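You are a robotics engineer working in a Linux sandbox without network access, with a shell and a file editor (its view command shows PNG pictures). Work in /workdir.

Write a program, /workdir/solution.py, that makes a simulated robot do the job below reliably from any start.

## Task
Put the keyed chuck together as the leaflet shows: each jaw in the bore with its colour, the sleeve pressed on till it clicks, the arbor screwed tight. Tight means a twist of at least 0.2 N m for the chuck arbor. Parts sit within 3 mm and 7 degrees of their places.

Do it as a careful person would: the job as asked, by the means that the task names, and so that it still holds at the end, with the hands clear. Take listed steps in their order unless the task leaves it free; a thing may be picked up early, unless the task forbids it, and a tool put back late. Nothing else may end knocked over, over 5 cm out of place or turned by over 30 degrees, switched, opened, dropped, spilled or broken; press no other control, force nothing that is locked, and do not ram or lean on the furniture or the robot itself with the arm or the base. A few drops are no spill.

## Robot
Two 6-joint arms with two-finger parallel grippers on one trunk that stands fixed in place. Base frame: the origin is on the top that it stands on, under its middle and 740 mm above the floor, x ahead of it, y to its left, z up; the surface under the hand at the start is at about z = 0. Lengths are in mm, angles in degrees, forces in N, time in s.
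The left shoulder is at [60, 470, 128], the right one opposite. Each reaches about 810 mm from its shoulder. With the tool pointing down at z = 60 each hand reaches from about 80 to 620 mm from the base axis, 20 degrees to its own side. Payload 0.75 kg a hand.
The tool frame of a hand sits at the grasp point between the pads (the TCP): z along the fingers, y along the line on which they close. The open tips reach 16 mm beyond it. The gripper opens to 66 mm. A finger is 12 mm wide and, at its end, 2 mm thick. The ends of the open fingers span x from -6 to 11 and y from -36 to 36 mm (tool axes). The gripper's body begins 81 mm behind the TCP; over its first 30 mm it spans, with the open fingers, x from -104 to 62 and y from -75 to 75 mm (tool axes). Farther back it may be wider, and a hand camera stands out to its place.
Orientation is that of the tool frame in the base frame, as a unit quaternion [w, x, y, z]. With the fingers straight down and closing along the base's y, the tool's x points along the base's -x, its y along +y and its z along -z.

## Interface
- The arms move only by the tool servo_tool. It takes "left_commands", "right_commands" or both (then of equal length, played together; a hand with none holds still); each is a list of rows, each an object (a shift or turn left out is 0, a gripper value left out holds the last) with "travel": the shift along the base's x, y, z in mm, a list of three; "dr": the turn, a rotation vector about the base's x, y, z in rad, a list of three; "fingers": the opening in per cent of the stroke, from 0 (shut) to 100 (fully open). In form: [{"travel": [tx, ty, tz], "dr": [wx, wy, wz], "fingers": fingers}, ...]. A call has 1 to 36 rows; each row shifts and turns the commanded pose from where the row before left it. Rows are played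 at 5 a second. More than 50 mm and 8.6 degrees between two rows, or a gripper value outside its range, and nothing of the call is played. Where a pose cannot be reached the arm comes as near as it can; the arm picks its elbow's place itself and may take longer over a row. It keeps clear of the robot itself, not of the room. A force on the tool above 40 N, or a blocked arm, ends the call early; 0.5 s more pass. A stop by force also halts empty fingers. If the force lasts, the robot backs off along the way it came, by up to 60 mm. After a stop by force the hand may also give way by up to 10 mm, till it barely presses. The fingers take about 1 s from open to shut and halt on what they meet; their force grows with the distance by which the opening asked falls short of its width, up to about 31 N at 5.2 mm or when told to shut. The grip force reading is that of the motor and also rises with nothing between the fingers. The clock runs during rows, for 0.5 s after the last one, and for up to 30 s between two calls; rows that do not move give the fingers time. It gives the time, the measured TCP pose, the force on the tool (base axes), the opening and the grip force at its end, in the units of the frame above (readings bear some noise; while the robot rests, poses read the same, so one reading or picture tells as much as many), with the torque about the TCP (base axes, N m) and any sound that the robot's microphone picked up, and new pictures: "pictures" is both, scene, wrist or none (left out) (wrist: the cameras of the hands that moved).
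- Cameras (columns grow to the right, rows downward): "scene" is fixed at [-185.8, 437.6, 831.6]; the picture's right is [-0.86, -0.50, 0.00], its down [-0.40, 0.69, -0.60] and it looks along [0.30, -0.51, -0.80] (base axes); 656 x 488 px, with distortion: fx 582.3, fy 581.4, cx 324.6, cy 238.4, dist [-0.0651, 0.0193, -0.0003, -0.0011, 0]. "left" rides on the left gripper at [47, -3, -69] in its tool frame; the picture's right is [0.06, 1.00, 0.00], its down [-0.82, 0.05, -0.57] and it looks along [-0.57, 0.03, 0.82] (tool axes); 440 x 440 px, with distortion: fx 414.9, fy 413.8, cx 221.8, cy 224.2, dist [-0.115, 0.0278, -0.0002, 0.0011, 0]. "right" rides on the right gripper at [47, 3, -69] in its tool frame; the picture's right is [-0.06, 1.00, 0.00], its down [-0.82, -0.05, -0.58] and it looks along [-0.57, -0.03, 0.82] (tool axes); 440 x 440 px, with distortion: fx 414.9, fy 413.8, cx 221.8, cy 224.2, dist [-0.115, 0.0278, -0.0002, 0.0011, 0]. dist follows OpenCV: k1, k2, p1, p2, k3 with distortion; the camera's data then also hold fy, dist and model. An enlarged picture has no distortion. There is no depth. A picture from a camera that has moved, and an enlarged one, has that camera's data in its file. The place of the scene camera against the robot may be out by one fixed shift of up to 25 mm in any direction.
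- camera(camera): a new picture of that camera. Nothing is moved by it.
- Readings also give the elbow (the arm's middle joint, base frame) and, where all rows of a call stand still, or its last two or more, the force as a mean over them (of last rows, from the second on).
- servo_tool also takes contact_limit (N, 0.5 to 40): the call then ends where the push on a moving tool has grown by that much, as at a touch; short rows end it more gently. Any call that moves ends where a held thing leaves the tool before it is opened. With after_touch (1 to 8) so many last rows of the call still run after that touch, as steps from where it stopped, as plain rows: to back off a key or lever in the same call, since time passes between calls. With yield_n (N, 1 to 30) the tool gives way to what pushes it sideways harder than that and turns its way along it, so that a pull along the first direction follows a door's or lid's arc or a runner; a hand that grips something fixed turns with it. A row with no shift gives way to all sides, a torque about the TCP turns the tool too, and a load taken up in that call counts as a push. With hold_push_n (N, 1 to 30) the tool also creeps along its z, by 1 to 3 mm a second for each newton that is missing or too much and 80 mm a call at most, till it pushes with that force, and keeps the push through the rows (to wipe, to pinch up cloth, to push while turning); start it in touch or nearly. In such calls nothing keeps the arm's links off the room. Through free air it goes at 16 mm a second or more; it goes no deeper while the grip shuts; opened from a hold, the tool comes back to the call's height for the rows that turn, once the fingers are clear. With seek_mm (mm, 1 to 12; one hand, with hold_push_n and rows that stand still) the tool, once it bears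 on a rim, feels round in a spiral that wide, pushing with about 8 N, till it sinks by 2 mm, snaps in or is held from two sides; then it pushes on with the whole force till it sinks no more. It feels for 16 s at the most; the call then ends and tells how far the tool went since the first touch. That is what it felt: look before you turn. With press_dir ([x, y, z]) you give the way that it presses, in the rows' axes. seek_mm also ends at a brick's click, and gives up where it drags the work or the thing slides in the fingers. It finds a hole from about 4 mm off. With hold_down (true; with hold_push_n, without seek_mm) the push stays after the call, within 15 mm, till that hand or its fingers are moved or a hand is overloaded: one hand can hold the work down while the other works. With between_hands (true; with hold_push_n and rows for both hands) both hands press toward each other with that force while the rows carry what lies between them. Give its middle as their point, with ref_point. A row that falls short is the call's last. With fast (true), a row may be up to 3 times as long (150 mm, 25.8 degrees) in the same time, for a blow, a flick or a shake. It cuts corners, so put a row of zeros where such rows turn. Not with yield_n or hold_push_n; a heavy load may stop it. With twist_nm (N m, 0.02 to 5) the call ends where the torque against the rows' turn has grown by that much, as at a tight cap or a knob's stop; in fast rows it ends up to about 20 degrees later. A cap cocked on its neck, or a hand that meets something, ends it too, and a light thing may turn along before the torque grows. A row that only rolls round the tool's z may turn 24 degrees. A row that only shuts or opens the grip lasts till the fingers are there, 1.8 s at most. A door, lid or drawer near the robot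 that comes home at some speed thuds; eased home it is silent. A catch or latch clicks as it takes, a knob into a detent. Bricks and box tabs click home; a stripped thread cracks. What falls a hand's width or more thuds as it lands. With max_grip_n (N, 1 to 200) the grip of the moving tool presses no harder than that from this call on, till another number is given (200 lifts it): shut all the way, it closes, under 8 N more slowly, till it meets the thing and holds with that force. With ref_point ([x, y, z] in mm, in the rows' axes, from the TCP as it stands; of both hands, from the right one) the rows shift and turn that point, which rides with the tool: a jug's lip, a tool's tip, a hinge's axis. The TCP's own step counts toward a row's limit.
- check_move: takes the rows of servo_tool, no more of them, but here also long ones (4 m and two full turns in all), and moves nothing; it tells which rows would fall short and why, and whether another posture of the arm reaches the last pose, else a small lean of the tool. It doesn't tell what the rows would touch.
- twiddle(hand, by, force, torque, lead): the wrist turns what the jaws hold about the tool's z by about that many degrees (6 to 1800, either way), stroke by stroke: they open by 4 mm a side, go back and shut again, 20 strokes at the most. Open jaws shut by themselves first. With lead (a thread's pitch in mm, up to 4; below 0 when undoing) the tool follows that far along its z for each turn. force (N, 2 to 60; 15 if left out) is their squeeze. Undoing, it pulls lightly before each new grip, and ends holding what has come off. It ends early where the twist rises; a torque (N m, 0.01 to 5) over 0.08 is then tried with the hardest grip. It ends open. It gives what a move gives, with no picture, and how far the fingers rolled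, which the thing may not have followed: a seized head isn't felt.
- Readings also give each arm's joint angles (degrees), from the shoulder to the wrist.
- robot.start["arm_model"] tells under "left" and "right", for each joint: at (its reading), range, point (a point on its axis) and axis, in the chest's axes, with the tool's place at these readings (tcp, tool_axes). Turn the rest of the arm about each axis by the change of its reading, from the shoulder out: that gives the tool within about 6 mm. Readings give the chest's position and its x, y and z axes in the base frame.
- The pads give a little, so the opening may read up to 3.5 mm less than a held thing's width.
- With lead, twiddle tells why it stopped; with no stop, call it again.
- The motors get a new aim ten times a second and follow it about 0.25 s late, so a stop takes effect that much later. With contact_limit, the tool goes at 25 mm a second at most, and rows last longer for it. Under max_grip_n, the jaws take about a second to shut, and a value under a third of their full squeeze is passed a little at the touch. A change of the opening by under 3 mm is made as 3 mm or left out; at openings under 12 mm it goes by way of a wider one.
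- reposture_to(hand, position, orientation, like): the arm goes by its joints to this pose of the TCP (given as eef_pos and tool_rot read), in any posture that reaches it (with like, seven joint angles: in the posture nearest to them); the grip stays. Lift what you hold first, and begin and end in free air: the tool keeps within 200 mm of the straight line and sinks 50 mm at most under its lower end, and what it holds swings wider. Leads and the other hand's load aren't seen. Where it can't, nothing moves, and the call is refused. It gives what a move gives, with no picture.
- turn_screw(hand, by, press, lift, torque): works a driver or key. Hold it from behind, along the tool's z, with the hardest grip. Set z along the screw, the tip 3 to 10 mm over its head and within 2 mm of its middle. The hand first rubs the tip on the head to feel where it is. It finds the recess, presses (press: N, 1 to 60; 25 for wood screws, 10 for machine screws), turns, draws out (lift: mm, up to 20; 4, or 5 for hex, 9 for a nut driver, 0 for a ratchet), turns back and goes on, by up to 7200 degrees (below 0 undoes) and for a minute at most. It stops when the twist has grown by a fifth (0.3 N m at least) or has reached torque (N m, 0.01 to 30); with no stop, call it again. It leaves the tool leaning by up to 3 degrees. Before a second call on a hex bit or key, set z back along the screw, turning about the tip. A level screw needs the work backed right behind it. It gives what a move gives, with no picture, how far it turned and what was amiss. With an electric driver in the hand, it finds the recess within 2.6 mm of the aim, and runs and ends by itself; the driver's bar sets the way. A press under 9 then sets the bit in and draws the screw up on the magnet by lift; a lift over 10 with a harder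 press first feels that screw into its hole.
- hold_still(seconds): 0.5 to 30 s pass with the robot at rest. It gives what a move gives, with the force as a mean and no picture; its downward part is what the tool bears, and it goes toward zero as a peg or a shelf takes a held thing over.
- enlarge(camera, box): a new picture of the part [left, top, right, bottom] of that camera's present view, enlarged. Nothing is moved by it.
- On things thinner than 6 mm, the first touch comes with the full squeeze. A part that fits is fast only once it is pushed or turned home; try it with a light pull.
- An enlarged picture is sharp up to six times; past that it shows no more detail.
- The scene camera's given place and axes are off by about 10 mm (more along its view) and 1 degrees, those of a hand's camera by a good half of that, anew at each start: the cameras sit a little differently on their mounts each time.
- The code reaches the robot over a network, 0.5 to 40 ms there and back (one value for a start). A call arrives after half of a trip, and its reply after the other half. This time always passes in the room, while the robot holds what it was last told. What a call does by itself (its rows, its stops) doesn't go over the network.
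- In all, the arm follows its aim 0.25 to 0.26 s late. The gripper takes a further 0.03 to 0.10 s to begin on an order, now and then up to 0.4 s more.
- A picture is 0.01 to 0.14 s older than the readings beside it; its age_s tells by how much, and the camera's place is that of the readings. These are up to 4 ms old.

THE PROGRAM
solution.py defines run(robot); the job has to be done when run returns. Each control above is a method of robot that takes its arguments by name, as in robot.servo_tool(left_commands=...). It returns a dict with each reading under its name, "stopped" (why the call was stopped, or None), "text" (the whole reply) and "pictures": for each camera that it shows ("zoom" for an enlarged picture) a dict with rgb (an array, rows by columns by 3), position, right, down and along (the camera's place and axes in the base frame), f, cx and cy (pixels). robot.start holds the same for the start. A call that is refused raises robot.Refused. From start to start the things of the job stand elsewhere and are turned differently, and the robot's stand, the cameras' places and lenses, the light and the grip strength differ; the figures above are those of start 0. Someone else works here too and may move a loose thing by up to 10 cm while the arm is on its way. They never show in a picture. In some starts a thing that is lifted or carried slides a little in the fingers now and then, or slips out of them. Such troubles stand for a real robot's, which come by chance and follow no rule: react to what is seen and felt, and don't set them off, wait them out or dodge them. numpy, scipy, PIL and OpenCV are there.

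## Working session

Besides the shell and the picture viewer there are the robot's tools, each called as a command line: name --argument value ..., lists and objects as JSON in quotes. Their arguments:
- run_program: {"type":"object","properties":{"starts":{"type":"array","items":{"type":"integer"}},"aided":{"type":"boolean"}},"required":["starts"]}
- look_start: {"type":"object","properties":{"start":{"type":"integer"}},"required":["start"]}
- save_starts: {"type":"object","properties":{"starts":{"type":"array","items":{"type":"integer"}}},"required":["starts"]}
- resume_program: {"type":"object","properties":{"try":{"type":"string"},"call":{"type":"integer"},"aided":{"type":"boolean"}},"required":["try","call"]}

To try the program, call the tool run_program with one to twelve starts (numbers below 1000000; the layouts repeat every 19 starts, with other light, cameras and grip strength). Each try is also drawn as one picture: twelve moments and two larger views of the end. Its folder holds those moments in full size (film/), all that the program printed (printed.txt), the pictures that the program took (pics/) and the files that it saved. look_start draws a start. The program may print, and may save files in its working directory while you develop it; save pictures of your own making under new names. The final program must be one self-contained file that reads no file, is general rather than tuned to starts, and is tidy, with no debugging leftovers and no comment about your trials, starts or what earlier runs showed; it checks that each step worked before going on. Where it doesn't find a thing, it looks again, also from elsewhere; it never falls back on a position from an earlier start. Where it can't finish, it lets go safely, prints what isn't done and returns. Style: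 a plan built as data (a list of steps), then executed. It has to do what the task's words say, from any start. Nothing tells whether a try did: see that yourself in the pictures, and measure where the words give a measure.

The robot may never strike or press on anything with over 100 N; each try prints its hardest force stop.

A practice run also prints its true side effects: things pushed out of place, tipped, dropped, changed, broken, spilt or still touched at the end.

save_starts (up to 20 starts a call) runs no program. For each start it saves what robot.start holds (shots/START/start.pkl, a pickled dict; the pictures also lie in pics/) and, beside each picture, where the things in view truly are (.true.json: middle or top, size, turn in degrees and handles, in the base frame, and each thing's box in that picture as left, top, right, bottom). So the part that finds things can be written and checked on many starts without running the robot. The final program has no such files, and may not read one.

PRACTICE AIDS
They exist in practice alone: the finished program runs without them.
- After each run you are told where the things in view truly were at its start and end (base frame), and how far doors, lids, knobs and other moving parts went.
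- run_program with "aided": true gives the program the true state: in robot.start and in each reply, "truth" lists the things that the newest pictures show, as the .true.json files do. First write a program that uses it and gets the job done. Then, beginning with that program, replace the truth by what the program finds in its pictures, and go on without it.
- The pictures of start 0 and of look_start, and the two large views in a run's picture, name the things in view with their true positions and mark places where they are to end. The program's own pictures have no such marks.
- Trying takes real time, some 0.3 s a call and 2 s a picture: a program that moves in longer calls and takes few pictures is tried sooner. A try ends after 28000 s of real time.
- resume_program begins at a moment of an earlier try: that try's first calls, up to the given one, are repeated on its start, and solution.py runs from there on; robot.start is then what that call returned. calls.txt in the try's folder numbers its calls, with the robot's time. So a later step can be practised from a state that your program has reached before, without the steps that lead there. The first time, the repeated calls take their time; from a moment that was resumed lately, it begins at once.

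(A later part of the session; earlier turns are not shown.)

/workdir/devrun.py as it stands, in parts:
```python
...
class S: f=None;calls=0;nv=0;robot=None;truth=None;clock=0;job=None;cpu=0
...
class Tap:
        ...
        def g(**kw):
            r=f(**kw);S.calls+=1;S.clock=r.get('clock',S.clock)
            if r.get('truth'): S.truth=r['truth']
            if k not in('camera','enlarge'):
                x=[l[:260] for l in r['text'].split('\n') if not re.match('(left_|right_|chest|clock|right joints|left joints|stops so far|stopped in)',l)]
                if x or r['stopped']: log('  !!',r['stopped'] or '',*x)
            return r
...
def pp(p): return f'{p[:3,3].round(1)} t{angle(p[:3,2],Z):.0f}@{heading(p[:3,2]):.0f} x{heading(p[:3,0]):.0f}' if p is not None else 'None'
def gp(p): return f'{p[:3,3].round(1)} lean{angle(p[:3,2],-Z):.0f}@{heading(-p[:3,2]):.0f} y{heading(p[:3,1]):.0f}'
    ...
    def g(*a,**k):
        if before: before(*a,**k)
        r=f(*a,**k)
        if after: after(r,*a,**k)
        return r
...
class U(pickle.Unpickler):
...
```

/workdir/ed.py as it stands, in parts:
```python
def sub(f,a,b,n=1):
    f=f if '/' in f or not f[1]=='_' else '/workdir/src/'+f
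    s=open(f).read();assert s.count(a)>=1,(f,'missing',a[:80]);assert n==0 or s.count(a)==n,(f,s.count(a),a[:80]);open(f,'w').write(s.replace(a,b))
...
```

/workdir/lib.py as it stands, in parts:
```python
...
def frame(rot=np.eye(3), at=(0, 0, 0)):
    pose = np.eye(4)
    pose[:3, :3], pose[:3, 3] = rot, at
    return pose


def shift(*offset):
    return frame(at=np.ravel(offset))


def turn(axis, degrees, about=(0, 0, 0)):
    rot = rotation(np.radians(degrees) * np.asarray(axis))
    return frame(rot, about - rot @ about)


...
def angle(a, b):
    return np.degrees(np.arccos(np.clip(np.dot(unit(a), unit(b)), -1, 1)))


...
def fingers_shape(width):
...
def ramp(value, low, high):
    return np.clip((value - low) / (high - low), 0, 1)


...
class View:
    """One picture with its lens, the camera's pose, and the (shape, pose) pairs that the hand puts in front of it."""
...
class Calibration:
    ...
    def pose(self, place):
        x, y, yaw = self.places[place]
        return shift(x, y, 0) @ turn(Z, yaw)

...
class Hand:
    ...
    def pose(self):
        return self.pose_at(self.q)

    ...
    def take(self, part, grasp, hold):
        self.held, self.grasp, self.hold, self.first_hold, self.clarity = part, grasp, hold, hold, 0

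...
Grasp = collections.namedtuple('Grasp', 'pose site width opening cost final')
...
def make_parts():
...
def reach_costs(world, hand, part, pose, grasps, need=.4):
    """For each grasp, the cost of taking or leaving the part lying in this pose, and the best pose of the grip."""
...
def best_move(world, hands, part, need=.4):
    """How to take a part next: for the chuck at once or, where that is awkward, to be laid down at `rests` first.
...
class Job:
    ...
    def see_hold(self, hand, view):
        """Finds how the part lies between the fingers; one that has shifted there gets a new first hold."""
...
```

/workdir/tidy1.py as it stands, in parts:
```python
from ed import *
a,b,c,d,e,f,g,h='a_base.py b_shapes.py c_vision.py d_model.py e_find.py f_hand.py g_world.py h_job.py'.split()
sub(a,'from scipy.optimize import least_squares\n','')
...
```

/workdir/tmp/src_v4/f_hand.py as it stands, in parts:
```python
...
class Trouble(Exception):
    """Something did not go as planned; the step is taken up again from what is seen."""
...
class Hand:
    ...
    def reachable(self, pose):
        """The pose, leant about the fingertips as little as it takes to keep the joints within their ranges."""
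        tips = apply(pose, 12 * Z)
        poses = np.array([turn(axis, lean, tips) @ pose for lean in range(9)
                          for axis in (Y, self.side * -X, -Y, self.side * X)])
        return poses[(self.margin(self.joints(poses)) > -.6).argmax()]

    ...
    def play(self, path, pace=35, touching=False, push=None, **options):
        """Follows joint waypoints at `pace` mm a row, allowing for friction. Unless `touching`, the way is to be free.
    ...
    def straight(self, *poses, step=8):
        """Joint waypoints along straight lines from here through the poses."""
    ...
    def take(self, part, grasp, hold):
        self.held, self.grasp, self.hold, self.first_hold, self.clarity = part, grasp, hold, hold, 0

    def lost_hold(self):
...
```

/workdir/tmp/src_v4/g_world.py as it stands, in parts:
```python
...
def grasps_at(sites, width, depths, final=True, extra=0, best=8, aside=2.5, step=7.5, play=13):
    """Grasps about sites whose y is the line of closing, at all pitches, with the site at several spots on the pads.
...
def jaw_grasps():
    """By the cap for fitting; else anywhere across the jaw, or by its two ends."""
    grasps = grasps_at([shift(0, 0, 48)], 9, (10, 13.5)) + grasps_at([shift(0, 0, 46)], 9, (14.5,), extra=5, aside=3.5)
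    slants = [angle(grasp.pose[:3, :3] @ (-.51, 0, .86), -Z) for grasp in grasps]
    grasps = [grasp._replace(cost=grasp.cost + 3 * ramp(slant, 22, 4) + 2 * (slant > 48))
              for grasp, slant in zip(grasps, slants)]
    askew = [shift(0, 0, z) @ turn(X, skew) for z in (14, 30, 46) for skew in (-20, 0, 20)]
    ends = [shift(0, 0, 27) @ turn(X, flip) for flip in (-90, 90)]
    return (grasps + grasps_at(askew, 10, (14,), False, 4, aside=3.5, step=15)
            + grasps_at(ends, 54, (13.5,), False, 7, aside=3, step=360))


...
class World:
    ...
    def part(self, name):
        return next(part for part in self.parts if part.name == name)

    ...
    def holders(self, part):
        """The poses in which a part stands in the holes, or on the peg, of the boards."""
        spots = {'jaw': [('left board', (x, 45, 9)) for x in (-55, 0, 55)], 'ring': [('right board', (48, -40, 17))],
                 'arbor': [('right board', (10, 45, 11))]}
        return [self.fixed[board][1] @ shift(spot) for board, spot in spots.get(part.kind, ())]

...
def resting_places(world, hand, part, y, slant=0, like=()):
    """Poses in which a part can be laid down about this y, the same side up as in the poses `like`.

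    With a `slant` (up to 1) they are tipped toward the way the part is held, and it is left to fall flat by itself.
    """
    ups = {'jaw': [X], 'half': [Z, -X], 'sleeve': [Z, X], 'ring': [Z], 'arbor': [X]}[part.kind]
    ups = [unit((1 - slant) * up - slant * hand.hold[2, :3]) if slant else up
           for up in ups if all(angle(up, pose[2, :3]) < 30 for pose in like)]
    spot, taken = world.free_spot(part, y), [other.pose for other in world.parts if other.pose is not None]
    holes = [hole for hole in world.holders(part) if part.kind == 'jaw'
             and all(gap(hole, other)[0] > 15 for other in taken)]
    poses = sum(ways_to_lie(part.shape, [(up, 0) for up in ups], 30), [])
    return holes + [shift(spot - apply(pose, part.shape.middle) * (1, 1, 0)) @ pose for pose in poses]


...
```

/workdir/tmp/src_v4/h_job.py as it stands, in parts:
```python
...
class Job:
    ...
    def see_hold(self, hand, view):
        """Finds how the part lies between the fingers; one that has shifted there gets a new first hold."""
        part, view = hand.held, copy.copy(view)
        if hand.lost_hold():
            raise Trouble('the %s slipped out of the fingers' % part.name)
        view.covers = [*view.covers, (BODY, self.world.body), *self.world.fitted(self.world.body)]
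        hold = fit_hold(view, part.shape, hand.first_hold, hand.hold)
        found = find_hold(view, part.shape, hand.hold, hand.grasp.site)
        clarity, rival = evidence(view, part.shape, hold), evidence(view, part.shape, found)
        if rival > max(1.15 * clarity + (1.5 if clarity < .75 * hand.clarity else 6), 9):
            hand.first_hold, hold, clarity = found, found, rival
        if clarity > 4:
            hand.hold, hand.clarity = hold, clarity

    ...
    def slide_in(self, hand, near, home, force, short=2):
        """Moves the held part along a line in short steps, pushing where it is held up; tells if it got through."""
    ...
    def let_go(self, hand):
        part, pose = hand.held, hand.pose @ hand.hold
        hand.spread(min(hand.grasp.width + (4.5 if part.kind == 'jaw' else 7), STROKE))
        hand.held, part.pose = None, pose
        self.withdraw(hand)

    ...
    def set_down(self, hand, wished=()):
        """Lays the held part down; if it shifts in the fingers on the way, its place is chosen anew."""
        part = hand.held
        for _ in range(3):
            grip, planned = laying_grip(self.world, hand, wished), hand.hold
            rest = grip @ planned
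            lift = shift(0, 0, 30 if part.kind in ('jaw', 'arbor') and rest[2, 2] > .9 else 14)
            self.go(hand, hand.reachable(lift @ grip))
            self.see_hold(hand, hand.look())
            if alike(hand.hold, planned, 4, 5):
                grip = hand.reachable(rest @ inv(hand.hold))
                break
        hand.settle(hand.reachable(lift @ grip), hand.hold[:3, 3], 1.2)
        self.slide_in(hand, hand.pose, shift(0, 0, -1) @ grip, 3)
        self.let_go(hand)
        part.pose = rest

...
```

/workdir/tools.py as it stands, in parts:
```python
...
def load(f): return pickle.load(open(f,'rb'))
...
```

```bash
cd /workdir && sed -n 1,52p src/e_find.py && cat runs/081_start1038/out.txt | cut -c1-200 | tail -90; cat devrun.py | head -120
```

```text
# ---------------------------------------------------------------- finding things in pictures


def quality(match):
    return match.share * (.55 + .45 * match.paint)


def find_fingers(pictures, mount, width):
    """The camera's pose in the frame of the grip, from pictures that all show the same empty fingers."""
    view = View({**pictures[0], 'rgb': np.max([picture['rgb'] for picture in pictures], 0)}, mount)
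    fingers = fingers_shape(width)
    pose = view.slide(fingers, np.eye(4), 110, scales=np.arange(.7, 1.35, .012))
    match = fit([view], fingers, shift(pose[:3, 3]), (.7, 8), reaches=(8, 6, 4, 3, 2, 2), slop=(.001, .001))
    return inv(match.pose) @ mount, match.share


def find_body(view, covers=lambda pose: ()):
    """The chuck body, from any two of the coloured marks on its stand and collar."""
    marks = [(colour, apply(turn(Z, azimuth), radius * X), view.at_height(blob, z) - z * Z)
             for colour, azimuth in BORES.items() for radius, z in ((DOT_RADIUS, STAND_TOP), (22.4, COLLAR))
             for blob in view.blobs(colour, 15, 2500)]
    guesses = []
    for (one, a, seen_a), (other, b, seen_b) in itertools.combinations(marks, 2):
        if one != other and abs(norm(seen_a - seen_b) / norm(a - b) - 1) < .17:
            middle = (seen_a + seen_b) / 2
            middle += (middle + 30 * Z - view.pose[:3, 3]) * (norm(a - b) / norm(seen_a - seen_b) - 1)
            pose = shift(middle) @ turn(Z, heading(seen_b - seen_a) - heading(b - a)) @ shift(-(a + b) / 2)
            guesses.append(fit([view], BODY, pose, (5, 12), covers(pose), (8, 5)))
    guesses = [fit([view], BODY, guess.pose, (5, 12), covers(guess.pose), (10, 7, 5, 3, 2, 2))
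               for guess in sorted(guesses, key=quality)[-3:]]
    return max(guesses, key=quality, default=None)


def distinct(view, edges, pose):
    """The edges' pixels and normals, with weights that count edges only once where they crowd or run along a finger."""
    uv, normal = view.normals(edges, pose)
    crowd = np.exp(-np.sum((uv[:, None] - np.r_[uv, view.finger_edges]) ** 2, axis=2) / 12)
    return uv, normal, 1 / crowd.sum(1)


def evidence(view, shape, hold):
    """How much of a picture speaks for a part being held in this way, less how much speaks against it."""
    pose = view.grip @ hold
    edges, paint = view.outline(shape, pose), view.painted(shape, pose)
    if not len(edges):
        return 0
    return distinct(view, edges, pose)[2] @ (view.agreement(edges, pose) - .3) + (paint - .6).sum() / 4


def fit_hold(view, shape, hold, guess=None, spread=((1.5, 4, 1.5), (1.5, 1, 1))):
[100 242s]    clarity 18.58 [ 1.   0.5 57.8] t178@-158 x-80
[100 242s] let_go left cpu91
[102 246s] seated red jaw cpu91
[102 246s] inspect red jaw cpu91
[105 251s]    fit see_body BODY v[42] sh0.73 p0.88 n488 d[-0.3  0.5  0. ] r[ 0.   0.  -0.2]
[105 251s]    fit see_body BODY v[42] sh0.73 p0.88 n489 d[-0.1  0.3 -0. ] r[ 0. -0. -0.]
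[107 255s]    fit see_body BODY v[43] sh0.80 p0.96 n425 d[-0.1  0.5 -0. ] r[ 0.1 -0.3  0.2]
[107 255s]    fit see_body BODY v[43] sh0.80 p0.96 n415 d[-0.   0.2  0. ] r[-0.  -0.1 -0. ]
[107 255s]    fit inspect JAW v[42, 43] sh0.86 p0.92 n151 d[-0.   0.8 -0.1] r[-1.3  0.9 -0. ]
[107 255s]    fit inspect JAW v[42, 43] sh0.86 p0.92 n151 d[-0.   0.8 -0.1] r[-1.3  0.9 -0. ]
[107 255s]    fit inspect JAW v[42, 43] sh0.86 p0.92 n152 d[-0.   0.2 -2.6] r[-1.3  1.  -0.1]
[107 255s]    fit inspect JAW v[42, 43] sh0.66 p0.76 n165 d[ 0.   0.7 -1.1] r[-1.8  0.4  0.1]
[107 255s]    fit inspect JAW v[42, 43] sh0.64 p0.61 n183 d[ 0.1  1.1 -0.2] r[-2.  -0.2  0.4]
[107 255s]    fit inspect JAW v[42, 43] sh0.46 p0.46 n211 d[0.3 1.4 1. ] r[1.  0.2 0.1]
[107 255s]    fit inspect JAW v[42, 43] sh0.54 p0.44 n218 d[ 0.2  1.2 -0.2] r[-0.8  0.3  0.3]
[107 255s]    fit inspect JAW v[42, 43] sh0.51 p0.42 n221 d[ 0.3  0.8 -2.3] r[0.2 0.1 0.1]
[107 255s]    fit inspect JAW v[42, 43] sh0.45 p0.37 n233 d[ 0.1  1.3 -0.4] r[-0.3 -0.7  0.1]
[107 255s]    fit inspect JAW v[42, 43] sh0.41 p0.31 n242 d[ 0.1  1.1 -0.3] r[ 2.1 -0.1 -0. ]
[107 255s]    fit inspect JAW v[42, 43] sh0.41 p0.32 n270 d[ 0.2  1.1 -0.4] r[ 0.1 -0.6  0.2]
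[107 255s]    fit inspect JAW v[42, 43] sh0.33 p0.29 n272 d[0.1 0.6 0.7] r[ 3.2 -0.5 -0.1]
[107 255s]    ASTRAY red jaw 0.78 1.61 [-0.5  6.  30. ] t15@87 x90 true [ 0.1 12.2 56. ] y-174 t16
[107 255s] STEP yellow jaw real207
[107 255s] CHECKPOINT 107
[107 255s] install  cpu93
[107 255s] fetch yellow jaw cpu93
[107 255s] locate yellow jaw cpu93
[111 263s]    fit check_board JAW_BOARD v[44, 45] sh0.58 p0.50 n391 d[-0.4 -0.5 -0.7] r[ 0. -0.  0.]
[111 263s]    found JAW 0.61 [216. 197.  36.] t0;
[111 263s]    MOVE 6.0 left [215.9 194.6  66.9] lean30@-94 y-4 w 9 rest None from [216.1 197.4   9. ] t0@63 x-84
[111 263s] pick left yellow jaw   cpu97
[114 271s]    fit pick JAW v[46] sh0.75 p0.53 n102 d[-0.5 -0.2 -0.4] r[ 0.1 -1.1  0. ]
[115 274s]    settle [ 0.  -0.9 -0.5] -> [ 0.  -0.9 -0.5] 0.1deg in 0
[116 276s]    settle [0.2 0.1 0.1] -> [0.2 0.1 0.1] 0.1deg in 0
[117 277s]    squeezed 8.10 33.10 [214.4 194.2  66.3] lean30@-95 y-4 q [ 68.  17. 105.  -9.  85. -22.]
[119 279s]    fit fit_hold JAW v[47] sh0.81 p0.76 n82 d[-0.2 -0.8 -0.2] r[-0.7 -0.   0. ]
[119 279s]    clarity 9.68 [-27.3   0.1  51.1] t149@-0 x168
[119 279s] lower left yellow jaw cpu98
[119 279s] draw_back left cpu98
[121 286s]    fit fit_hold JAW v[48] sh0.73 p0.64 n81 d[1.1 0.2 0.1] r[ 0.2 -1.5 -0.2]
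[121 286s]    NEWHOLD 7.15 7.61
[121 286s]    clarity 9.83 [-32.4   0.2  47.9] t142@-0 x167
[121 286s]    fit see_body BODY v[48] sh0.72 p0.96 n192 d[-0.3  0.6  1.4] r[ 0.5 -0.1  0.4]
[121 286s]    fit see_body BODY v[48] sh0.70 p0.96 n191 d[0.  0.1 0.2] r[ 0.1 -0.  -0. ]
[122 289s]    settle [0.9 0.3 0.9] -> [0.9 0.3 0.9] 0.2deg in 0
[123 289s]    fit fit_hold JAW v[49] sh0.42 p0.64 n89 d[-0.4  0.3 -0.1] r[0.3 1.8 0.2]
[123 289s]    NEWHOLD 10.00 10.51
[123 289s]    clarity 14.06 [-40.3   0.8  41.8] t132@-1 x165
[123 289s]    fit see_body BODY v[49] sh0.75 p0.95 n164 d[0.1 0.2 0.8] r[ 0.1 -0.   0.1]
[123 289s]    fit see_body BODY v[49] sh0.72 p0.95 n165 d[0.2 0.1 0.3] r[0. 0. 0.]
[123 289s] draw_back left cpu101
[125 293s]    fit fit_hold JAW v[50] sh0.30 p0.67 n97 d[-0.3  0.   0.2] r[ 0.5 -0.   0.1]
[125 293s]    NEWHOLD 16.93 18.47
[125 293s]    clarity 10.73 [-25.7   0.6  50.3] t150@-1 x168
[125 293s]    fit see_body BODY v[50] sh0.81 p0.96 n262 d[0.2 0.1 0.3] r[ 0.1 -0.1  0.1]
[125 293s]    fit see_body BODY v[50] sh0.80 p0.96 n265 d[0.1 0.1 0. ] r[ 0. -0. -0.]
[127 298s]    settle [-1.9  0.6 -2.8] -> [-0.6 -0.  -2. ] 0.4deg in 1
[128 298s]    fit fit_hold JAW v[51] sh0.78 p0.63 n80 d[ 0.1 -0.   0. ] r[ 0.2 -0.1  0. ]
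[128 298s]    clarity 8.08 [-25.8   0.6  50.2] t150@-1 x168
[128 298s]    fit see_body BODY v[51] sh0.74 p0.96 n192 d[-0.1  0.2  0.2] r[ 0.3 -0.1  0.1]
[128 298s]    fit see_body BODY v[51] sh0.71 p0.96 n192 d[-0.   0.1  0. ] r[ 0.1 -0.  -0. ]
[130 302s]    settle [ 1.7 -1.1 -1. ] -> [-1.2 -0.2 -0.8] 0.6deg in 1
[131 302s]    fit fit_hold JAW v[52] sh0.75 p0.55 n79 d[ 0.2 -0.  -0.2] r[ 0.1 -0.1  0. ]
[131 302s]    clarity 8.22 [-25.9   0.6  50.4] t150@-1 x168
[131 302s]    fit see_body BODY v[52] sh0.79 p0.96 n187 d[0.1 0.3 0.2] r[ 0.3 -0.   0.3]
[131 302s]    fit see_body BODY v[52] sh0.76 p0.96 n187 d[0.2 0.1 0. ] r[ 0.1 -0.   0. ]
[132 305s]    settle [-1.  -0.2 -0.6] -> [ 0.8  0.3 -1.1] 0.5deg in 1
[136 311s]    slide_in True [ 0.2 -0.1  0.1] 0.2deg
[137 311s]    fit fit_hold JAW v[53] sh0.82 p0.74 n80 d[-0.1 -0.4 -0.4] r[-0.4  0.8 -0.1]
[137 311s]    clarity 8.03 [-25.1   0.2  51. ] t151@-1 x168
[137 311s] let_go left cpu107
[139 316s] seated yellow jaw cpu107
[139 316s] inspect yellow jaw cpu107
[142 320s]    fit see_body BODY v[54] sh0.75 p0.97 n448 d[-0.3 -0.   0.4] r[-0.1 -0.   0.1]
[142 320s]    fit see_body BODY v[54] sh0.75 p0.97 n448 d[-0.2 -0.1  0.1] r[-0. -0.  0.]
[144 325s]    fit see_body BODY v[55] sh0.70 p0.98 n451 d[ 0.2  0.1 -0.6] r[-0.3  0.1  0.2]
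[144 325s]    fit see_body BODY v[55] sh0.69 p0.98 n450 d[-0.  -0.  -0.2] r[-0.1  0.   0. ]
[144 325s]    fit inspect JAW v[54, 55] sh0.80 p0.82 n93 d[-0.3 -0.5 -0.7] r[ 0.9 -0.9  0.1]
[144 325s]    fit inspect JAW v[54, 55] sh0.80 p0.82 n93 d[-0.3 -0.5 -0.7] r[ 0.9 -0.9  0.1]
[144 325s]    fit inspect JAW v[54, 55] sh0.79 p0.82 n95 d[ 0.3 -0.2 -3.3] r[ 0.8 -0.9  0.1]
[144 325s]    fit inspect JAW v[54, 55] sh0.57 p0.67 n119 d[-0.5  0.6 -1.1] r[-0.4 -1.7 -0.2]
[144 325s]    fit inspect JAW v[54, 55] sh0.55 p0.67 n125 d[-0.2  1.  -2.9] r[-0.6 -1.7 -0.2]
[144 325s]    fit inspect JAW v[54, 55] sh0.38 p0.44 n154 d[-0.6 -0.  -0.9] r[ 0.2 -1.5 -0. ]
[144 325s]    fit inspect JAW v[54, 55] sh0.38 p0.25 n167 d[-0.6 -0.6 -0.5] r[ 1.5 -1.2  0.2]
[144 325s]    fit inspect JAW v[54, 55] sh0.36 p0.24 n177 d[-0.8 -0.  -0.6] r[ 0.6 -1.5  0. ]
[144 325s]    fit inspect JAW v[54, 55] sh0.38 p0.23 n191 d[-1.   0.6 -0.8] r[-0.2 -1.6 -0.1]
[144 325s]    fit inspect JAW v[54, 55] sh0.25 p0.16 n197 d[-0.7  0.7 -2. ] r[ 3.2 -0.4  0.9]
[144 325s]    fit inspect JAW v[54, 55] sh0.30 p0.20 n218 d[-1.1  0.  -0.6] r[ 0.1 -1.1  0. ]
[144 325s]    fit inspect JAW v[54, 55] sh0.27 p0.20 n225 d[-0.6 -0.8 -0.8] r[-0.6  0.3 -0.1]
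[144 325s]    ASTRAY yellow jaw 0.95 1.27 [-5.  -3.  29.3] t15@-148 x-150 true [-11.1  -6.8  56. ] y23 t15
[146 333s] end real 264.42 cpu 108.57
"dev wrapper: tracing, overlays, checkpoints"
import sys,os,time,pickle,traceback,re
sys.path.insert(0,'/workdir')
import lib
from tools import *
T0=time.time()
class S: f=None;calls=0;nv=0;robot=None;truth=None;clock=0;job=None;cpu=0
def log(*a):
    print(f'[{S.calls} {S.clock:.0f}s]',*[f'{x:.2f}' if isinstance(x,float) else x for x in a],file=S.f,flush=True)
class Tap:
    def __init__(s,robot): s.r=robot;s.start=robot.start;s.Refused=robot.Refused
    def __getattr__(s,k):
        f=getattr(s.r,k)
        def g(**kw):
            r=f(**kw);S.calls+=1;S.clock=r.get('clock',S.clock)
            if r.get('truth'): S.truth=r['truth']
            if k not in('camera','enlarge'):
                x=[l[:260] for l in r['text'].split('\n') if not re.match('(left_|right_|chest|clock|right joints|left joints|stops so far|stopped in)',l)]
                if x or r['stopped']: log('  !!',r['stopped'] or '',*x)
            return r
        return g
def tr(name,truth=None): return [t for t in (truth or S.truth or []) if name in t['name']]
def pp(p): return f'{p[:3,3].round(1)} t{angle(p[:3,2],Z):.0f}@{heading(p[:3,2]):.0f} x{heading(p[:3,0]):.0f}' if p is not None else 'None'
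def gp(p): return f'{p[:3,3].round(1)} lean{angle(p[:3,2],-Z):.0f}@{heading(-p[:3,2]):.0f} y{heading(p[:3,1]):.0f}'
def tb(t):
    b=tr('chuck body')
    if not b: return str(t['centre'])
    return f"{apply(turn(Z,-b[0]['yaw']),np.array(t['centre'])-np.r_[b[0]['centre'][:2],0]).round(1)} y{wrap(t['yaw']-b[0]['yaw']):.0f} t{t.get('tilt',0):.0f}"
def wrapm(cls,name,after=None,before=None):
    f=getattr(cls,name)
    def g(*a,**k):
        if before: before(*a,**k)
        r=f(*a,**k)
        if after: after(r,*a,**k)
        return r
    setattr(cls,name,g)
def nm(shape):
    for n in('BODY','HALF','SLEEVE','RING','ARBOR','LEAFLET','JAW_BOARD','SLEEVE_BOARD'):
        v=getattr(lib,n)
        if v.reach==shape.reach and len(v.curves)==len(shape.curves): return n
    return 'JAW' if shape.skin else 'FING'
def keep(view,*a,**k):
    S.nv+=1;view.n=S.nv;view.call=S.calls
    pickle.dump(dict(pic=view.picture,q=view.q,hand=view.hand.name,width=view.width,pose=view.pose,grip=view.grip,truth=S.truth,call=S.calls),open(f'v{S.nv:03d}.pkl','wb'))
FITS=[];SENDS=[]
def fitted(m,views,shape,pose,*a,**k):
    who=sys._getframe(2).f_code.co_name
    if who.startswith('find') or who[0]=='<' or who=='scan': return
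    if who=='fit_hold' and sys._getframe(3).f_code.co_name!='see_hold': return
    note(m,views,shape,pose,who)
def note(m,views,shape,pose,who):
    d=apply(m.pose,shape.middle)-apply(pose,shape.middle)
    log(f'   fit {who} {nm(shape)} v{[getattr(v,'n',0) for v in views]} sh{m.share:.2f} p{m.paint:.2f} n{m.count} d{d.round(1)} r{np.degrees(rotvec(m.pose@inv(pose))).round(1)}')
    for v in views: FITS.append((v.n,nm(shape),inv(v.pose)@m.pose,who))
    pickle.dump(FITS,open('fits.pkl','wb'))
def found(ms,chart,shape,poses,covers,merit,*a,**k):
    views=chart.views
    log('   found',nm(shape),*[f'{merit(m):.2f} {apply(m.pose,shape.middle).round()} t{angle(m.pose[:3,2],Z):.0f};' for m in ms[:3]])
    if ms:
        for v in views: FITS.append((v.n,nm(shape),inv(v.pose)@ms[0].pose,'find'))
        pickle.dump(FITS,open('fits.pkl','wb'))
def split(r,views,ring,covers):
    log('   split',float(r));pickle.dump(([(v.picture,v.pose,v.width,v.grip) for v in views],ring,S.job.world.body,S.truth),open(f'split{S.calls}.pkl','wb'))
def install():
    wrapm(lib.Hand,'view_in',keep);wrapm(lib,'split_turn',split);wrapm(lib,'fit',fitted);wrapm(lib,'find_part',found)
    wrapm(lib,'find_flat',lambda m,views,shape,*a:log('flat',nm(shape),m.share,pp(m.pose)))
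    wrapm(lib,'find_fingers',lambda r,p,mount,w:log('fingers',r[1],step_of(r[0]@inv(mount))*[57,57,57,1,1,1]))
    wrapm(lib,'find_body',lambda m,v,*a:log('   find_body',v.n,m and f'{m.share:.2f} {pp(m.pose)}'))
    wrapm(lib.Calibration,'surprise',lambda r,*a:log('   surprise',r) if r>4 else 0)
    wrapm(lib.Calibration,'new_place',lambda r,c,p:log('   new place',r,pp(p)))
    def b(h,pose,point=(0,0,10),*a,**k): S.m0=h.miss(pose,point);S.c0=S.calls
    wrapm(lib.Hand,'settle',lambda r,h,pose,point=(0,0,10),*a,**k:log('   settle',S.m0.round(1),'->',h.miss(pose,point).round(1),f'{gap(pose,h.pose)[1]:.1f}deg in',S.calls-S.c0),b)
    wrapm(lib.Hand,'squeeze',lambda r,h,f:log('   squeezed',h.width,h.reply[h.name+'_grip_force'],gp(h.pose),'q',h.q.round()))
    for n in [n for n in vars(lib.Job) if n[0]!='_' and n not in('go','park','look_at','overviews','see_body','see_hold','find_leaflet','update','withdraw','nearest_hands','clicked','hand_at_chuck','sweep','body_covers','sight_body','aim','present','approach','examine','slide_in','check_board','stroke','put_back')]:
        wrapm(lib.Job,n,None,lambda j,*a,n=n,**k:log(n,*[getattr(x,'name','') for x in a],f'cpu{time.process_time():.0f}'))
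    def sb(h,commands,*a,**k): S.q0=h.q.copy();S.u0=h.slack.copy()
    def sa(r,h,commands,*a,**k):
        if len(commands):
            SENDS.append(dict(h=h.name,q0=S.q0,u0=S.u0,cmd=np.array(commands),q=h.q.copy(),ok=r,who=sys._getframe(3).f_code.co_name,call=S.calls,J=np.delete(h.reply[h.name+'_joint angles'],2),P=lib.read_pose(h.reply,h.name),F=h.reply[h.name+'_contact_force'],T=h.reply[h.name+'_ft_torque']));pickle.dump(SENDS,open('sends.pkl','wb'))
    wrapm(lib.Hand,'send',sa,sb)
    wrapm(lib.Job,'slide_in',lambda r,j,h,near,home,f,*a:log('   slide_in',r,h.miss(home,h.hold[:3,3]).round(1),f'{gap(home,h.pose)[1]:.1f}deg'))
    def T(self,*a): Exception.__init__(self,*a);log('TROUBLE',*a)
    lib.Trouble.__init__=T
    def stepwrap(step):
        def action(job,*a):
            log('STEP',step.name,f'real{time.time()-T0:.0f}');checkpoint(job,str(S.calls))
            try: getattr(job,step.action.__name__)(*a)
            except lib.Trouble: raise
            except Exception: log('Error',traceback.format_exc());raise
        return step._replace(action=action)
    lib.PLAN[:]=[stepwrap(s) for s in lib.PLAN]
    def mv(m,w,hs,part,*a): m and log('   MOVE',f'{m.cost:.1f}',m.hand.name,gp(m.grip),'w',m.grasp.width,'rest',m.rests and pp(m.rests[0]),'from',pp(part.pose))
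    wrapm(lib,'best_move',mv)
    wrapm(lib,'choose_nut_seats',lambda r,w,h:log('   nut yaw',heading(w.halves()[0].seats[0][:3,0])))
    wrapm(lib,'best_orbit',lambda r,w,hs,c,*a:log('   orbit',r[0].name,gp(c@r[1][0]),'..',gp(c@r[1][-1])))
    wrapm(lib.Job,'inspect',lambda r,j,*ps,**k:[log('   ASTRAY',p.name,*map(float,p.astray()),pp(p.on_body),'true',*[tb(t) for t in tr(TN[p.name])]) for p in ps])
    wrapm(lib.Hand,'take',lambda r,h,*a:setattr(S,'fh',h.first_hold))
    wrapm(lib.Job,'see_hold',lambda r,j,h,v:h.first_hold is not getattr(S,'fh',0) and (log('   NEWHOLD',*map(float,gap(h.first_hold,getattr(S,'fh',h.hold)))),setattr(S,'fh',h.first_hold)))
    wrapm(lib.Job,'read_nut',lambda r,j:log('   NUT',*map(float,r)))
    wrapm(lib.Job,'press',lambda r,*a:log('   pressed',a[0].sounds))
    wrapm(lib.Job,'screw',lambda r,*a:log('   screwed',r))
    wrapm(lib.Job,'__init__',lambda r,j,*a:setattr(S,'job',j))
def begin(robot):
    S.f=open('out.txt','w');S.truth=S.truth0=robot.start.get('truth');install();S.robot=Tap(robot);return S.robot
class P(pickle.Pickler):
    def persistent_id(s,o):
        if o is S.robot: return 'robot'
        for n in('BODY','HALF','SLEEVE','RING','ARBOR','LEAFLET','JAW_BOARD','SLEEVE_BOARD'):
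            if o is getattr(lib,n): return n
    def reducer_override(s,o):
        if isinstance(o,lib.View): return mkview,({k:v for k,v in vars(o).items() if k not in('tone','facing','paints','hand')},),{'hand':o.hand}
        if isinstance(o,lib.Lathe): return lib.Lathe,(o.profile,o.cut)
        return NotImplemented
def mkview(d):
    v=lib.View(d['picture'],d['pose']);v.__dict__.update(d);return v
class AnyGrasp:
    def __new__(c,*a): return lib.Grasp(*a) if len(a)==len(lib.Grasp._fields) else lib.Grasp(*[None]*len(lib.Grasp._fields))
class U(pickle.Unpickler):
    def find_class(s,m,n):
        if n=='Grasp': return AnyGrasp
```

```bash
cd /workdir && grep -h "NEWHOLD" runs/0[5-9]*/out.txt | cut -c1-160 | head -80; grep -n "def jaw_shape" -A22 src/b_shapes.py; ls tmp/*.py
```

```text
[390 947s]    NEWHOLD 18.12 11.43
[577 1360s]    NEWHOLD 4.05 8.47
[662 1547s]    NEWHOLD 9.95 2.07
[664 1552s]    NEWHOLD 3.73 11.51
[904 2008s]    NEWHOLD 2.88 1.10
[962 2127s]    NEWHOLD 1.26 0.07
[392 937s]    NEWHOLD 2.56 4.47
[525 1244s]    NEWHOLD 2.15 0.86
[140 313s]    NEWHOLD 2.66 2.14
[462 1027s]    NEWHOLD 5.51 9.28
[480 1059s]    NEWHOLD 9.01 22.77
[495 1087s]    NEWHOLD 5.08 1.70
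[511 1117s]    NEWHOLD 7.38 30.88
[185 440s]    NEWHOLD 1.42 1.65
[264 607s]    NEWHOLD 2.04 0.45
[539 1175s]    NEWHOLD 0.54 2.70
[284 672s]    NEWHOLD 3.67 1.26
[848 2025s]    NEWHOLD 2.75 4.85
[280 667s]    NEWHOLD 1.92 2.59
[260 605s]    NEWHOLD 5.01 1.26
[243 573s]    NEWHOLD 1.88 1.55
[99 251s]    NEWHOLD 3.91 1.28
[261 603s]    NEWHOLD 0.59 3.80
[253 569s]    NEWHOLD 2.24 1.20
[395 827s]    NEWHOLD 2.81 1.60
[467 950s]    NEWHOLD 1.09 2.38
[470 962s]    NEWHOLD 3.15 2.34
[245 574s]    NEWHOLD 2.26 0.37
[379 834s]    NEWHOLD 0.78 0.76
[199 483s]    NEWHOLD 1.31 1.30
[439 1170s]    NEWHOLD 5.49 2.12
[120 291s]    NEWHOLD 3.74 0.18
[313 699s]    NEWHOLD 2.75 0.20
[372 803s]    NEWHOLD 1.33 1.09
[311 742s]    NEWHOLD 4.17 0.33
[417 988s]    NEWHOLD 2.46 1.44
[170 392s]    NEWHOLD 1.00 2.48
[510 1280s]    NEWHOLD 2.96 3.34
[210 500s]    NEWHOLD 6.09 5.61
[805 1892s]    NEWHOLD 0.74 5.51
[420 1053s]    NEWHOLD 1.66 3.51
[86 230s]    NEWHOLD 2.28 1.10
[326 896s]    NEWHOLD 4.08 1.62
[165 389s]    NEWHOLD 4.14 5.08
[211 518s]    NEWHOLD 4.55 5.45
[270 695s]    NEWHOLD 3.55 0.61
[334 862s]    NEWHOLD 1.17 7.09
[758 1894s]    NEWHOLD 8.97 16.13
[767 1913s]    NEWHOLD 14.60 36.28
[778 1934s]    NEWHOLD 1.49 3.35
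[814 2018s]    NEWHOLD 3.67 0.37
[943 2266s]    NEWHOLD 5.84 2.86
[988 2351s]    NEWHOLD 1.14 10.57
[1091 2547s]    NEWHOLD 1.02 5.49
[1773 3651s]    NEWHOLD 1.37 0.43
[317 773s]    NEWHOLD 1.18 0.62
[351 846s]    NEWHOLD 1.22 0.93
[429 1016s]    NEWHOLD 0.76 0.28
[480 1134s]    NEWHOLD 15.88 36.99
[489 1152s]    NEWHOLD 4.79 12.70
[494 1162s]    NEWHOLD 1.47 3.79
[501 1178s]    NEWHOLD 11.46 27.43
[531 1237s]    NEWHOLD 4.08 5.37
[538 1249s]    NEWHOLD 11.29 1.63
[559 1294s]    NEWHOLD 17.19 31.07
[568 1314s]    NEWHOLD 18.01 31.32
[580 1345s]    NEWHOLD 4.78 20.29
[591 1366s]    NEWHOLD 10.70 29.14
[599 1384s]    NEWHOLD 0.33 2.78
[159 376s]    NEWHOLD 4.02 2.08
[531 1261s]    NEWHOLD 9.32 14.69
[538 1276s]    NEWHOLD 19.31 32.78
[186 429s]    NEWHOLD 1.41 3.82
[124 337s]    NEWHOLD 4.58 0.87
[219 566s]    NEWHOLD 3.38 1.11
[185 492s]    NEWHOLD 3.52 3.15
[238 624s]    NEWHOLD 46.89 39.74
[241 637s]    NEWHOLD 10.91 4.68
[263 638s]    NEWHOLD 5.95 6.50
[570 1549s]    NEWHOLD 3.26 2.78
164:def jaw_shape(colour):
165-    curves = [circle(4.62, 54, pitch=.9), circle(4.62, 39, pitch=1.1), circle(4.7, 23.8, pitch=1.4),
166-              circle(4.6, 8, pitch=1.4)]
167-    walls = [(4.62, 38.7, 4.62, 54), (4.55, 9, 4.55, 38.7), (1.8, 1, 4.5, 8)]
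168-    solid = Lathe([(0, 0), (1.5, 0), (4.5, 8), (4.5, 54), (0, 54)])
169-    skin = {colour: rings((2, 54), (4.5, 51), (4.5, 47), (4.5, 42)), 'grey': rings((4.5, 34), (4.5, 28))}
170-    return Shape(curves, walls, [solid], (0, 0, 27), 28, skin)
171-
172-
173-NUT_PROFILE, NUT_SPAN = [(19.4, 0), (24.5, 0), (24.5, 8.3), (23.6, 10), (21.9, 10)], 176.8
174-
175-
176-def half_shape():
177-    curves = [circle(r, z, span=NUT_SPAN, pitch=pitch) for (r, z), pitch in zip(NUT_PROFILE, (1.8, 1.8, 2.5, 3.5, 1.8))]
178-    curves += [placed(turn(Z, side * NUT_SPAN / 2), polygon([(r, 0, z) for r, z in NUT_PROFILE], 1))
179-               for side in (1, -1)]
180-    skin = {'yellow': rings((22.7, 10), (22, 0), (24.5, 4), (20.6, 4.8), span=170, pitch=4)}
181-    return Shape(curves, [(24.5, 0, 24.5, 8.3)], [Lathe(NUT_PROFILE, .6)], (12.5, 0, 5), 28, skin)
182-
183-
184-def sleeve_shape():
185-    curves = [circle(27.2, 37.9, pitch=3), circle(26.25, 39, pitch=3), circle(12.4, 39, pitch=1.5),
186-              circle(27.2, 0, pitch=6), circle(26.1, 0, pitch=1.2), circle(12.7, 36, pitch=1.5)]
tmp/e1.py
tmp/e2.py
tmp/e3.py
tmp/e4.py
tmp/e5.py
tmp/exp_hold.py
tmp/exp_slip.py
tmp/lib_new.py
tmp/lib_old.py
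tmp/off.py
tmp/q.py
tmp/res3.py
tmp/solution_v1.py
tmp/solution_v2.py
tmp/solution_v3.py
tmp/solution_v4.py
```

```bash
cd /workdir && cat > tmp/e6.py <<'EOF'
import sys; sys.path.insert(0,'/workdir')
from ed import sub
sub('h_job.py',"(1.5 if clarity < .75 * hand.clarity else 6), 9):","(1.5 if clarity < .75 * hand.clarity - 2 else 6), 9):")
sub('g_world.py',"grasp.cost + 3 * ramp(slant, 22, 4)","grasp.cost + 5.5 * ramp(slant, 22, 4)")
sub('g_world.py',"""    return (grasps + grasps_at(askew, 10, (14,), False, 4, aside=3.5, step=15)
""","""    return (grasps + grasps_at(askew, 10, (14,), False, 4, aside=3.5, step=15)
            + grasps_at(askew[1::3], 9, (14,), False, 9, aside=0, step=15, play=6)
""")
sub('h_job.py',"""            lift = shift(0, 0, 30 if part.kind in ('jaw', 'arbor') and rest[2, 2] > .9 else 14)
""","""            upright = part.kind in ('jaw', 'arbor') and rest[2, 2] > .9
            lift = shift(0, 0, 30 if upright else 14)
""")
sub('h_job.py',"""        self.slide_in(hand, hand.pose, shift(0, 0, -1) @ grip, 3)
        self.let_go(hand)
""","""        if not self.slide_in(hand, hand.pose, shift(0, 0, -1) @ grip, 3, 14) and upright and not hand.missed_hole:
            hand.missed_hole = True
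            hand.play(hand.straight(hand.reachable(lift @ grip)), pace=8)
            raise Trouble('the %s does not go into the rack' % part.name)
        self.let_go(hand)
""")
sub('f_hand.py',"""        self.held, self.grasp, self.hold, self.first_hold, self.clarity = part, grasp, hold, hold, 0
""","""        self.held, self.grasp, self.hold, self.first_hold = part, grasp, hold, hold
        self.clarity, self.missed_hole = 0, False
""")
sub('g_world.py',"""    holes = [hole for hole in world.holders(part) if part.kind == 'jaw'
""","""    holes = [hole for hole in world.holders(part) if part.kind == 'jaw' and not (hand.held and hand.missed_hole)
""")
EOF
python tmp/e6.py && python build.py && grep -n "JAW_BOARD\b" src/b_shapes.py && grep -n "def board_shape" -A30 src/b_shapes.py | head -60; sed -n 120,175p devrun.py; tail -3 runs/080_start1038/calls.txt | cut -c1-200; cat tools.py | head -50
```

```text
256:JAW_BOARD = board_shape((-70, 70, 30, 60, 0, 31), [])
210:def board_shape(fitting, holes, peg=()):
211-    x0, x1, y0, y1, _, top = fitting
212-    curves = [rectangle(-95, 95, -95, 87, 9, 6), rectangle(-95, 95, 87, 95, 25, 6), rectangle(x0, x1, y0, y1, top, 4)]
213-    solids = [Block(-95, 95, -95, 95, -20, 9), Block(-95, 95, 87, 95, 0, 25), Block(*fitting), *peg]
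214-    return Shape(curves + [circle(5.2, top, hole) for hole in holes], [], solids, (0, 0, 9), 140)
215-
216-
217-def leaflet_shape():
218-    foot, knee = np.array([(-210, -96, 0), (210, -96, 0)]), 60 * np.array([0, .577, 1])
219-    solid = Wedge([((0, -1, .577), foot[0]), (-X, -255 * X), (X, 255 * X), (Z, 265 * Z), (Y, 97 * Y), (-Z, foot[0])])
220-    return Shape([line(*foot, 5), *(line(end, end + knee, 5) for end in foot)], [], [solid], (0, -96, 0), 400)
221-
222-
223-def finger_corners(width, depth, side):
224-    """The four corners of a finger's cross-section at a depth behind its tip."""
225-    inner, outer = width / 2 + .07 * depth, width / 2 + min(.25 + .376 * depth, 24)
226-    return np.array([(x, side * y, TIP - depth) for x in (-5.2 - .287 * depth, 5.2 + .228 * depth)
227-                     for y in (inner, outer)])
228-
229-
230-def fingers_shape(width):
231-    curves, solids = [], []
232-    for side in (1, -1):
233-        near, middle, far = (finger_corners(width, depth, side) for depth in (0, 30, 50))
234-        curves += [line(near[0], near[2], .8), line(near[0], far[0], 1.5), line(near[3], middle[3], 1.5)]
235-        solids.append(Wedge([(Z, near[0]), (-Z, -70 * Z),
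236-                             ((-1, 0, .287), near[0] - .3 * X), ((1, 0, .228), near[2] + .3 * X),
237-                             ((0, -side, -.07), near[0] - .3 * side * Y), ((0, side, .376), near[1] + .8 * side * Y)]))
238-    return Shape(curves, [], solids, (0, 0, 0), 95)
239-
240-
        if n=='Grasp': return AnyGrasp
        return super().find_class(m,n)
    def persistent_load(s,p): return S.robot if p=='robot' else getattr(lib,p)
def checkpoint(job,name):
    for vs in job.overview.values():
        for v in vs: v.__dict__.pop('facing',0);v.__dict__.pop('paints',0)
    P(open(f'ck_{name}.pkl','wb')).dump((job,S.calls,S.nv));log('CHECKPOINT',name)
def restore(path):
    job,S.calls,S.nv=U(open('/workdir/runs/'+path,'rb')).load()
    for old,new in zip(job.world.parts,lib.make_parts()):
        for k in('shape','grasps','way','force','spins','play','push','short'): setattr(old,k,getattr(new,k))
        for k,v in vars(new).items(): old.__dict__.setdefault(k,v)
    for h in job.hands.values(): h.read(S.robot.start)
    job.world.zones=lib.World().zones
    job.world.fixed['post']=lib.World().fixed['post']
    if not hasattr(job,'sounds'):
        job.sounds=['snap']*('click of the sleeve' in job.done)
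        for h in job.hands.values(): h.sounds=job.sounds
    S.job=job
    return job
TN={'red jaw':'red chuck jaw','yellow jaw':'yellow chuck jaw','blue jaw':'blue chuck jaw','first nut half':'split nut half','second nut half':'split nut half','sleeve':'knurled sleeve','back ring':'back ring','arbor':'chuck arbor'}
def seed(job,truth):
    "rough poses from the truth"
    for p in job.world.parts:
        t=tr(TN[p.name],truth)[-1 if 'second' in p.name else 0]
        b=tr('jaw board' if p.side=='left' else 'sleeve board',truth)[0];off=job.world.fixed[p.side+' board'][1][:2,3]-b['centre'][:2]
        R=turn(Z,t['yaw'])@turn(X,t['tilt'])
        p.pose=shift(np.r_[off,0]+t['centre'])@R@shift(-p.shape.middle)
def guard(f):
    def run(robot):
        try: f(begin(robot))
        except Exception:
            log(traceback.format_exc());print(traceback.format_exc()[-120:])
            if S.job: checkpoint(S.job,'fail')
        log('end real',time.time()-T0,'cpu',time.process_time())
    return run

def resume(path,robot):
    job=restore(path)
    lib.Job.__init__=lambda j,r:(j.__dict__.update(vars(job)),setattr(S,'job',j))[1]
    lib.run(robot)
305 888.9 s servo_tool
306 890.2 s servo_tool
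307 891.6 s servo_tool
import pickle,glob,time,os,sys
from lib import *
np.set_printoptions(suppress=True,precision=2,linewidth=200)
def Rq(q): return Rotation.from_quat([q[1],q[2],q[3],q[0]]).as_matrix()
def campose(p): return frame(np.array([p['right'],p['down'],p['along']]).T,p['position'])
def load(f): return pickle.load(open(f,'rb'))
def overlay(view,items,sc=1.,im=None):
    im=cv2.resize(view.rgb,None,fx=sc,fy=sc,interpolation=cv2.INTER_CUBIC) if im is None else im
    for i,(shape,pose) in enumerate(items):
        e=view.outline(shape,pose,[x for x in items if x[1] is not pose])
        for u in (view.project(apply(pose,e[:,:3]))+.5)*sc-.5: cv2.circle(im,tuple(np.int32(u*16)),12,[(0,255,0),(255,0,255),(0,255,255),(255,0,0)][i%4],-1,cv2.LINE_AA,4)
    return im
def label(im,t):
    cv2.putText(im,t,(3,14),0,.45,(0,0,0),3);cv2.putText(im,t,(3,14),0,.45,(255,255,255),1);return im
def sheet(ims,cols,fn='/workdir/tmp/a.png'):
    h=max(i.shape[0] for i in ims);w=max(i.shape[1] for i in ims)
    W=np.zeros((h*((len(ims)+cols-1)//cols),w*cols,3),np.uint8)
    for i,m in enumerate(ims): W[i//cols*h:,i%cols*w:][:m.shape[0],:m.shape[1]]=m
    cv2.imwrite(fn,W[...,::-1])
```

```bash
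cd /workdir && cat > tmp/q2.py <<'EOF'
import sys; sys.path.insert(0,'/workdir')
from devrun import *
class R: start=None
S.robot=R()
job,_,_=U(open('/workdir/runs/081_start1038/ck_107.pkl','rb')).load()
for old,new in zip(job.world.parts,lib.make_parts()): old.grasps=new.grasps
w=job.world; part=w.part('yellow jaw'); h=job.hands['left']
part.pose=frame(np.eye(3),(216.1,197.4,9))
t=time.time();m=best_move(w,job.hands.values(),part);print('move',m.cost,m.hand.name,gp(m.grip),m.rests,angle(m.grasp.pose[:3,:3]@(-.51,0,.86),-Z),time.time()-t)
# replay
rest=part.pose;part.pose=None
first=None
for n in (47,48,49,50,51,52,53):
    d=load(f'runs/081_start1038/hold{n:03d}.pkl');v=load(f'runs/081_start1038/v{n:03d}.pkl')
    view=View(v['pic'],d['pose'],h.gains);view.grip=d['grip'];view.width=v['width'];view.covers=[(fingers_shape(view.width),view.grip)]
    w.body=d['body']
    if first is None: h.take(part,Grasp(None,d['site'],9,0,0,0),d['hold']);first=1;h.gripping=True;h.width=8.1
    fh=h.first_hold
    job.see_hold(h,view);print(n,h.clarity,pp(h.hold),fh is not h.first_hold)
h.held=None
B=w.fixed['left board'][1]
for y in (65,68,70,73.5,77,80,82):
    part.pose=B@shift(-20,y,13.6)@turn(Y,90)
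    t=time.time();m=best_move(w,job.hands.values(),part)
    print(y,m and (round(m.cost,1),m.grasp.opening,gp(m.grip)),round(time.time()-t,1))
EOF
python tmp/q2.py
```

```text
move 6.142564509009205 left [215.6 194.6  66.9] lean30@-100 y170 None 60.66892664977933 3.62955641746521
47 9.675177115026306 [-27.3   0.1  51.1] t149@-0 x168 False
48 7.042165881281454 [-27.9  -0.3  50.8] t149@0 x168 False
49 9.075995618501452 [-27.7  -0.6  51. ] t149@1 x168 False
50 9.920414409765382 [-27.4  -0.6  50.9] t149@1 x168 False
51 6.551512532382603 [-27.3   0.1  51. ] t149@-0 x168 False
52 8.8181994692258 [-27.5  -0.6  51.1] t149@1 x168 False
53 8.746587679175104 [-26.6  -0.   51.7] t150@-1 x168 False
65 (np.float64(44.2), 66, '[241.9 194.   26.4] lean10@7 y-83') 39.0
68 (np.float64(42.5), 66, '[242.6 194.1  27.1] lean0@70 y97') 39.0
70 (np.float64(41.7), 66, '[244.6 194.3  27.1] lean0@22 y-83') 41.4
73.5 (np.float64(40.9), 66, '[245.1 194.3  27.1] lean0@70 y97') 41.1
77 (np.float64(41.5), 66, '[248.5 194.7  27.1] lean0@22 y-83') 40.1
80 (np.float64(42.2), 66, '[248.5 194.7  27.1] lean0@22 y-83') 41.0
82 (np.float64(43.8), 66, '[248.2 194.7  26.4] lean10@-173 y97') 37.5
```

```bash
cd /workdir && cat > tmp/q3.py <<'EOF'
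import sys; sys.path.insert(0,'/workdir')
from devrun import *
class R: start=None
S.robot=R()
job,_,_=U(open('/workdir/runs/081_start1038/ck_107.pkl','rb')).load()
for old,new in zip(job.world.parts,lib.make_parts()): old.grasps=new.grasps
w=job.world; part=w.part('yellow jaw'); h=job.hands['left']
B=w.fixed['left board'][1]
op=np.array([g.opening for g in part.grasps])
for x,y,yaw in [(-20,73.5,0),(-20,73.5,10),(-20,73.5,18),(-20,68,5),(-20,79,5),(-20,66,0),(-20,81,0),(-20,55-30,0)]:
    part.pose=B@shift(x,y,13.6)@turn(Z,yaw)@turn(Y,90)@shift(0,0,-27)
    out=[]
    for need in (.4,-1.2,-2.5):
        c=reach_costs(w,h,part,part.pose,part.grasps,need)[0]
        out.append([round(float(min(c[m].min(),999))) for m in (op==15,(op>15)&(op<30),op>30)])
    print(x,y,yaw,out)
EOF
python tmp/q3.py
```

```text
-20 73.5 0 [[999, 999, 2], [4, 999, 2], [4, 999, 2]]
-20 73.5 10 [[999, 999, 999], [5, 999, 999], [5, 999, 8]]
-20 73.5 18 [[999, 999, 999], [6, 999, 999], [6, 999, 999]]
-20 68 5 [[999, 999, 999], [6, 999, 4], [6, 999, 4]]
-20 79 5 [[999, 999, 999], [999, 999, 4], [6, 999, 4]]
-20 66 0 [[999, 999, 4], [999, 999, 4], [999, 999, 4]]
-20 81 0 [[999, 999, 4], [999, 999, 4], [999, 999, 4]]
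-20 25 0 [[999, 999, 4], [999, 999, 4], [999, 999, 4]]
```

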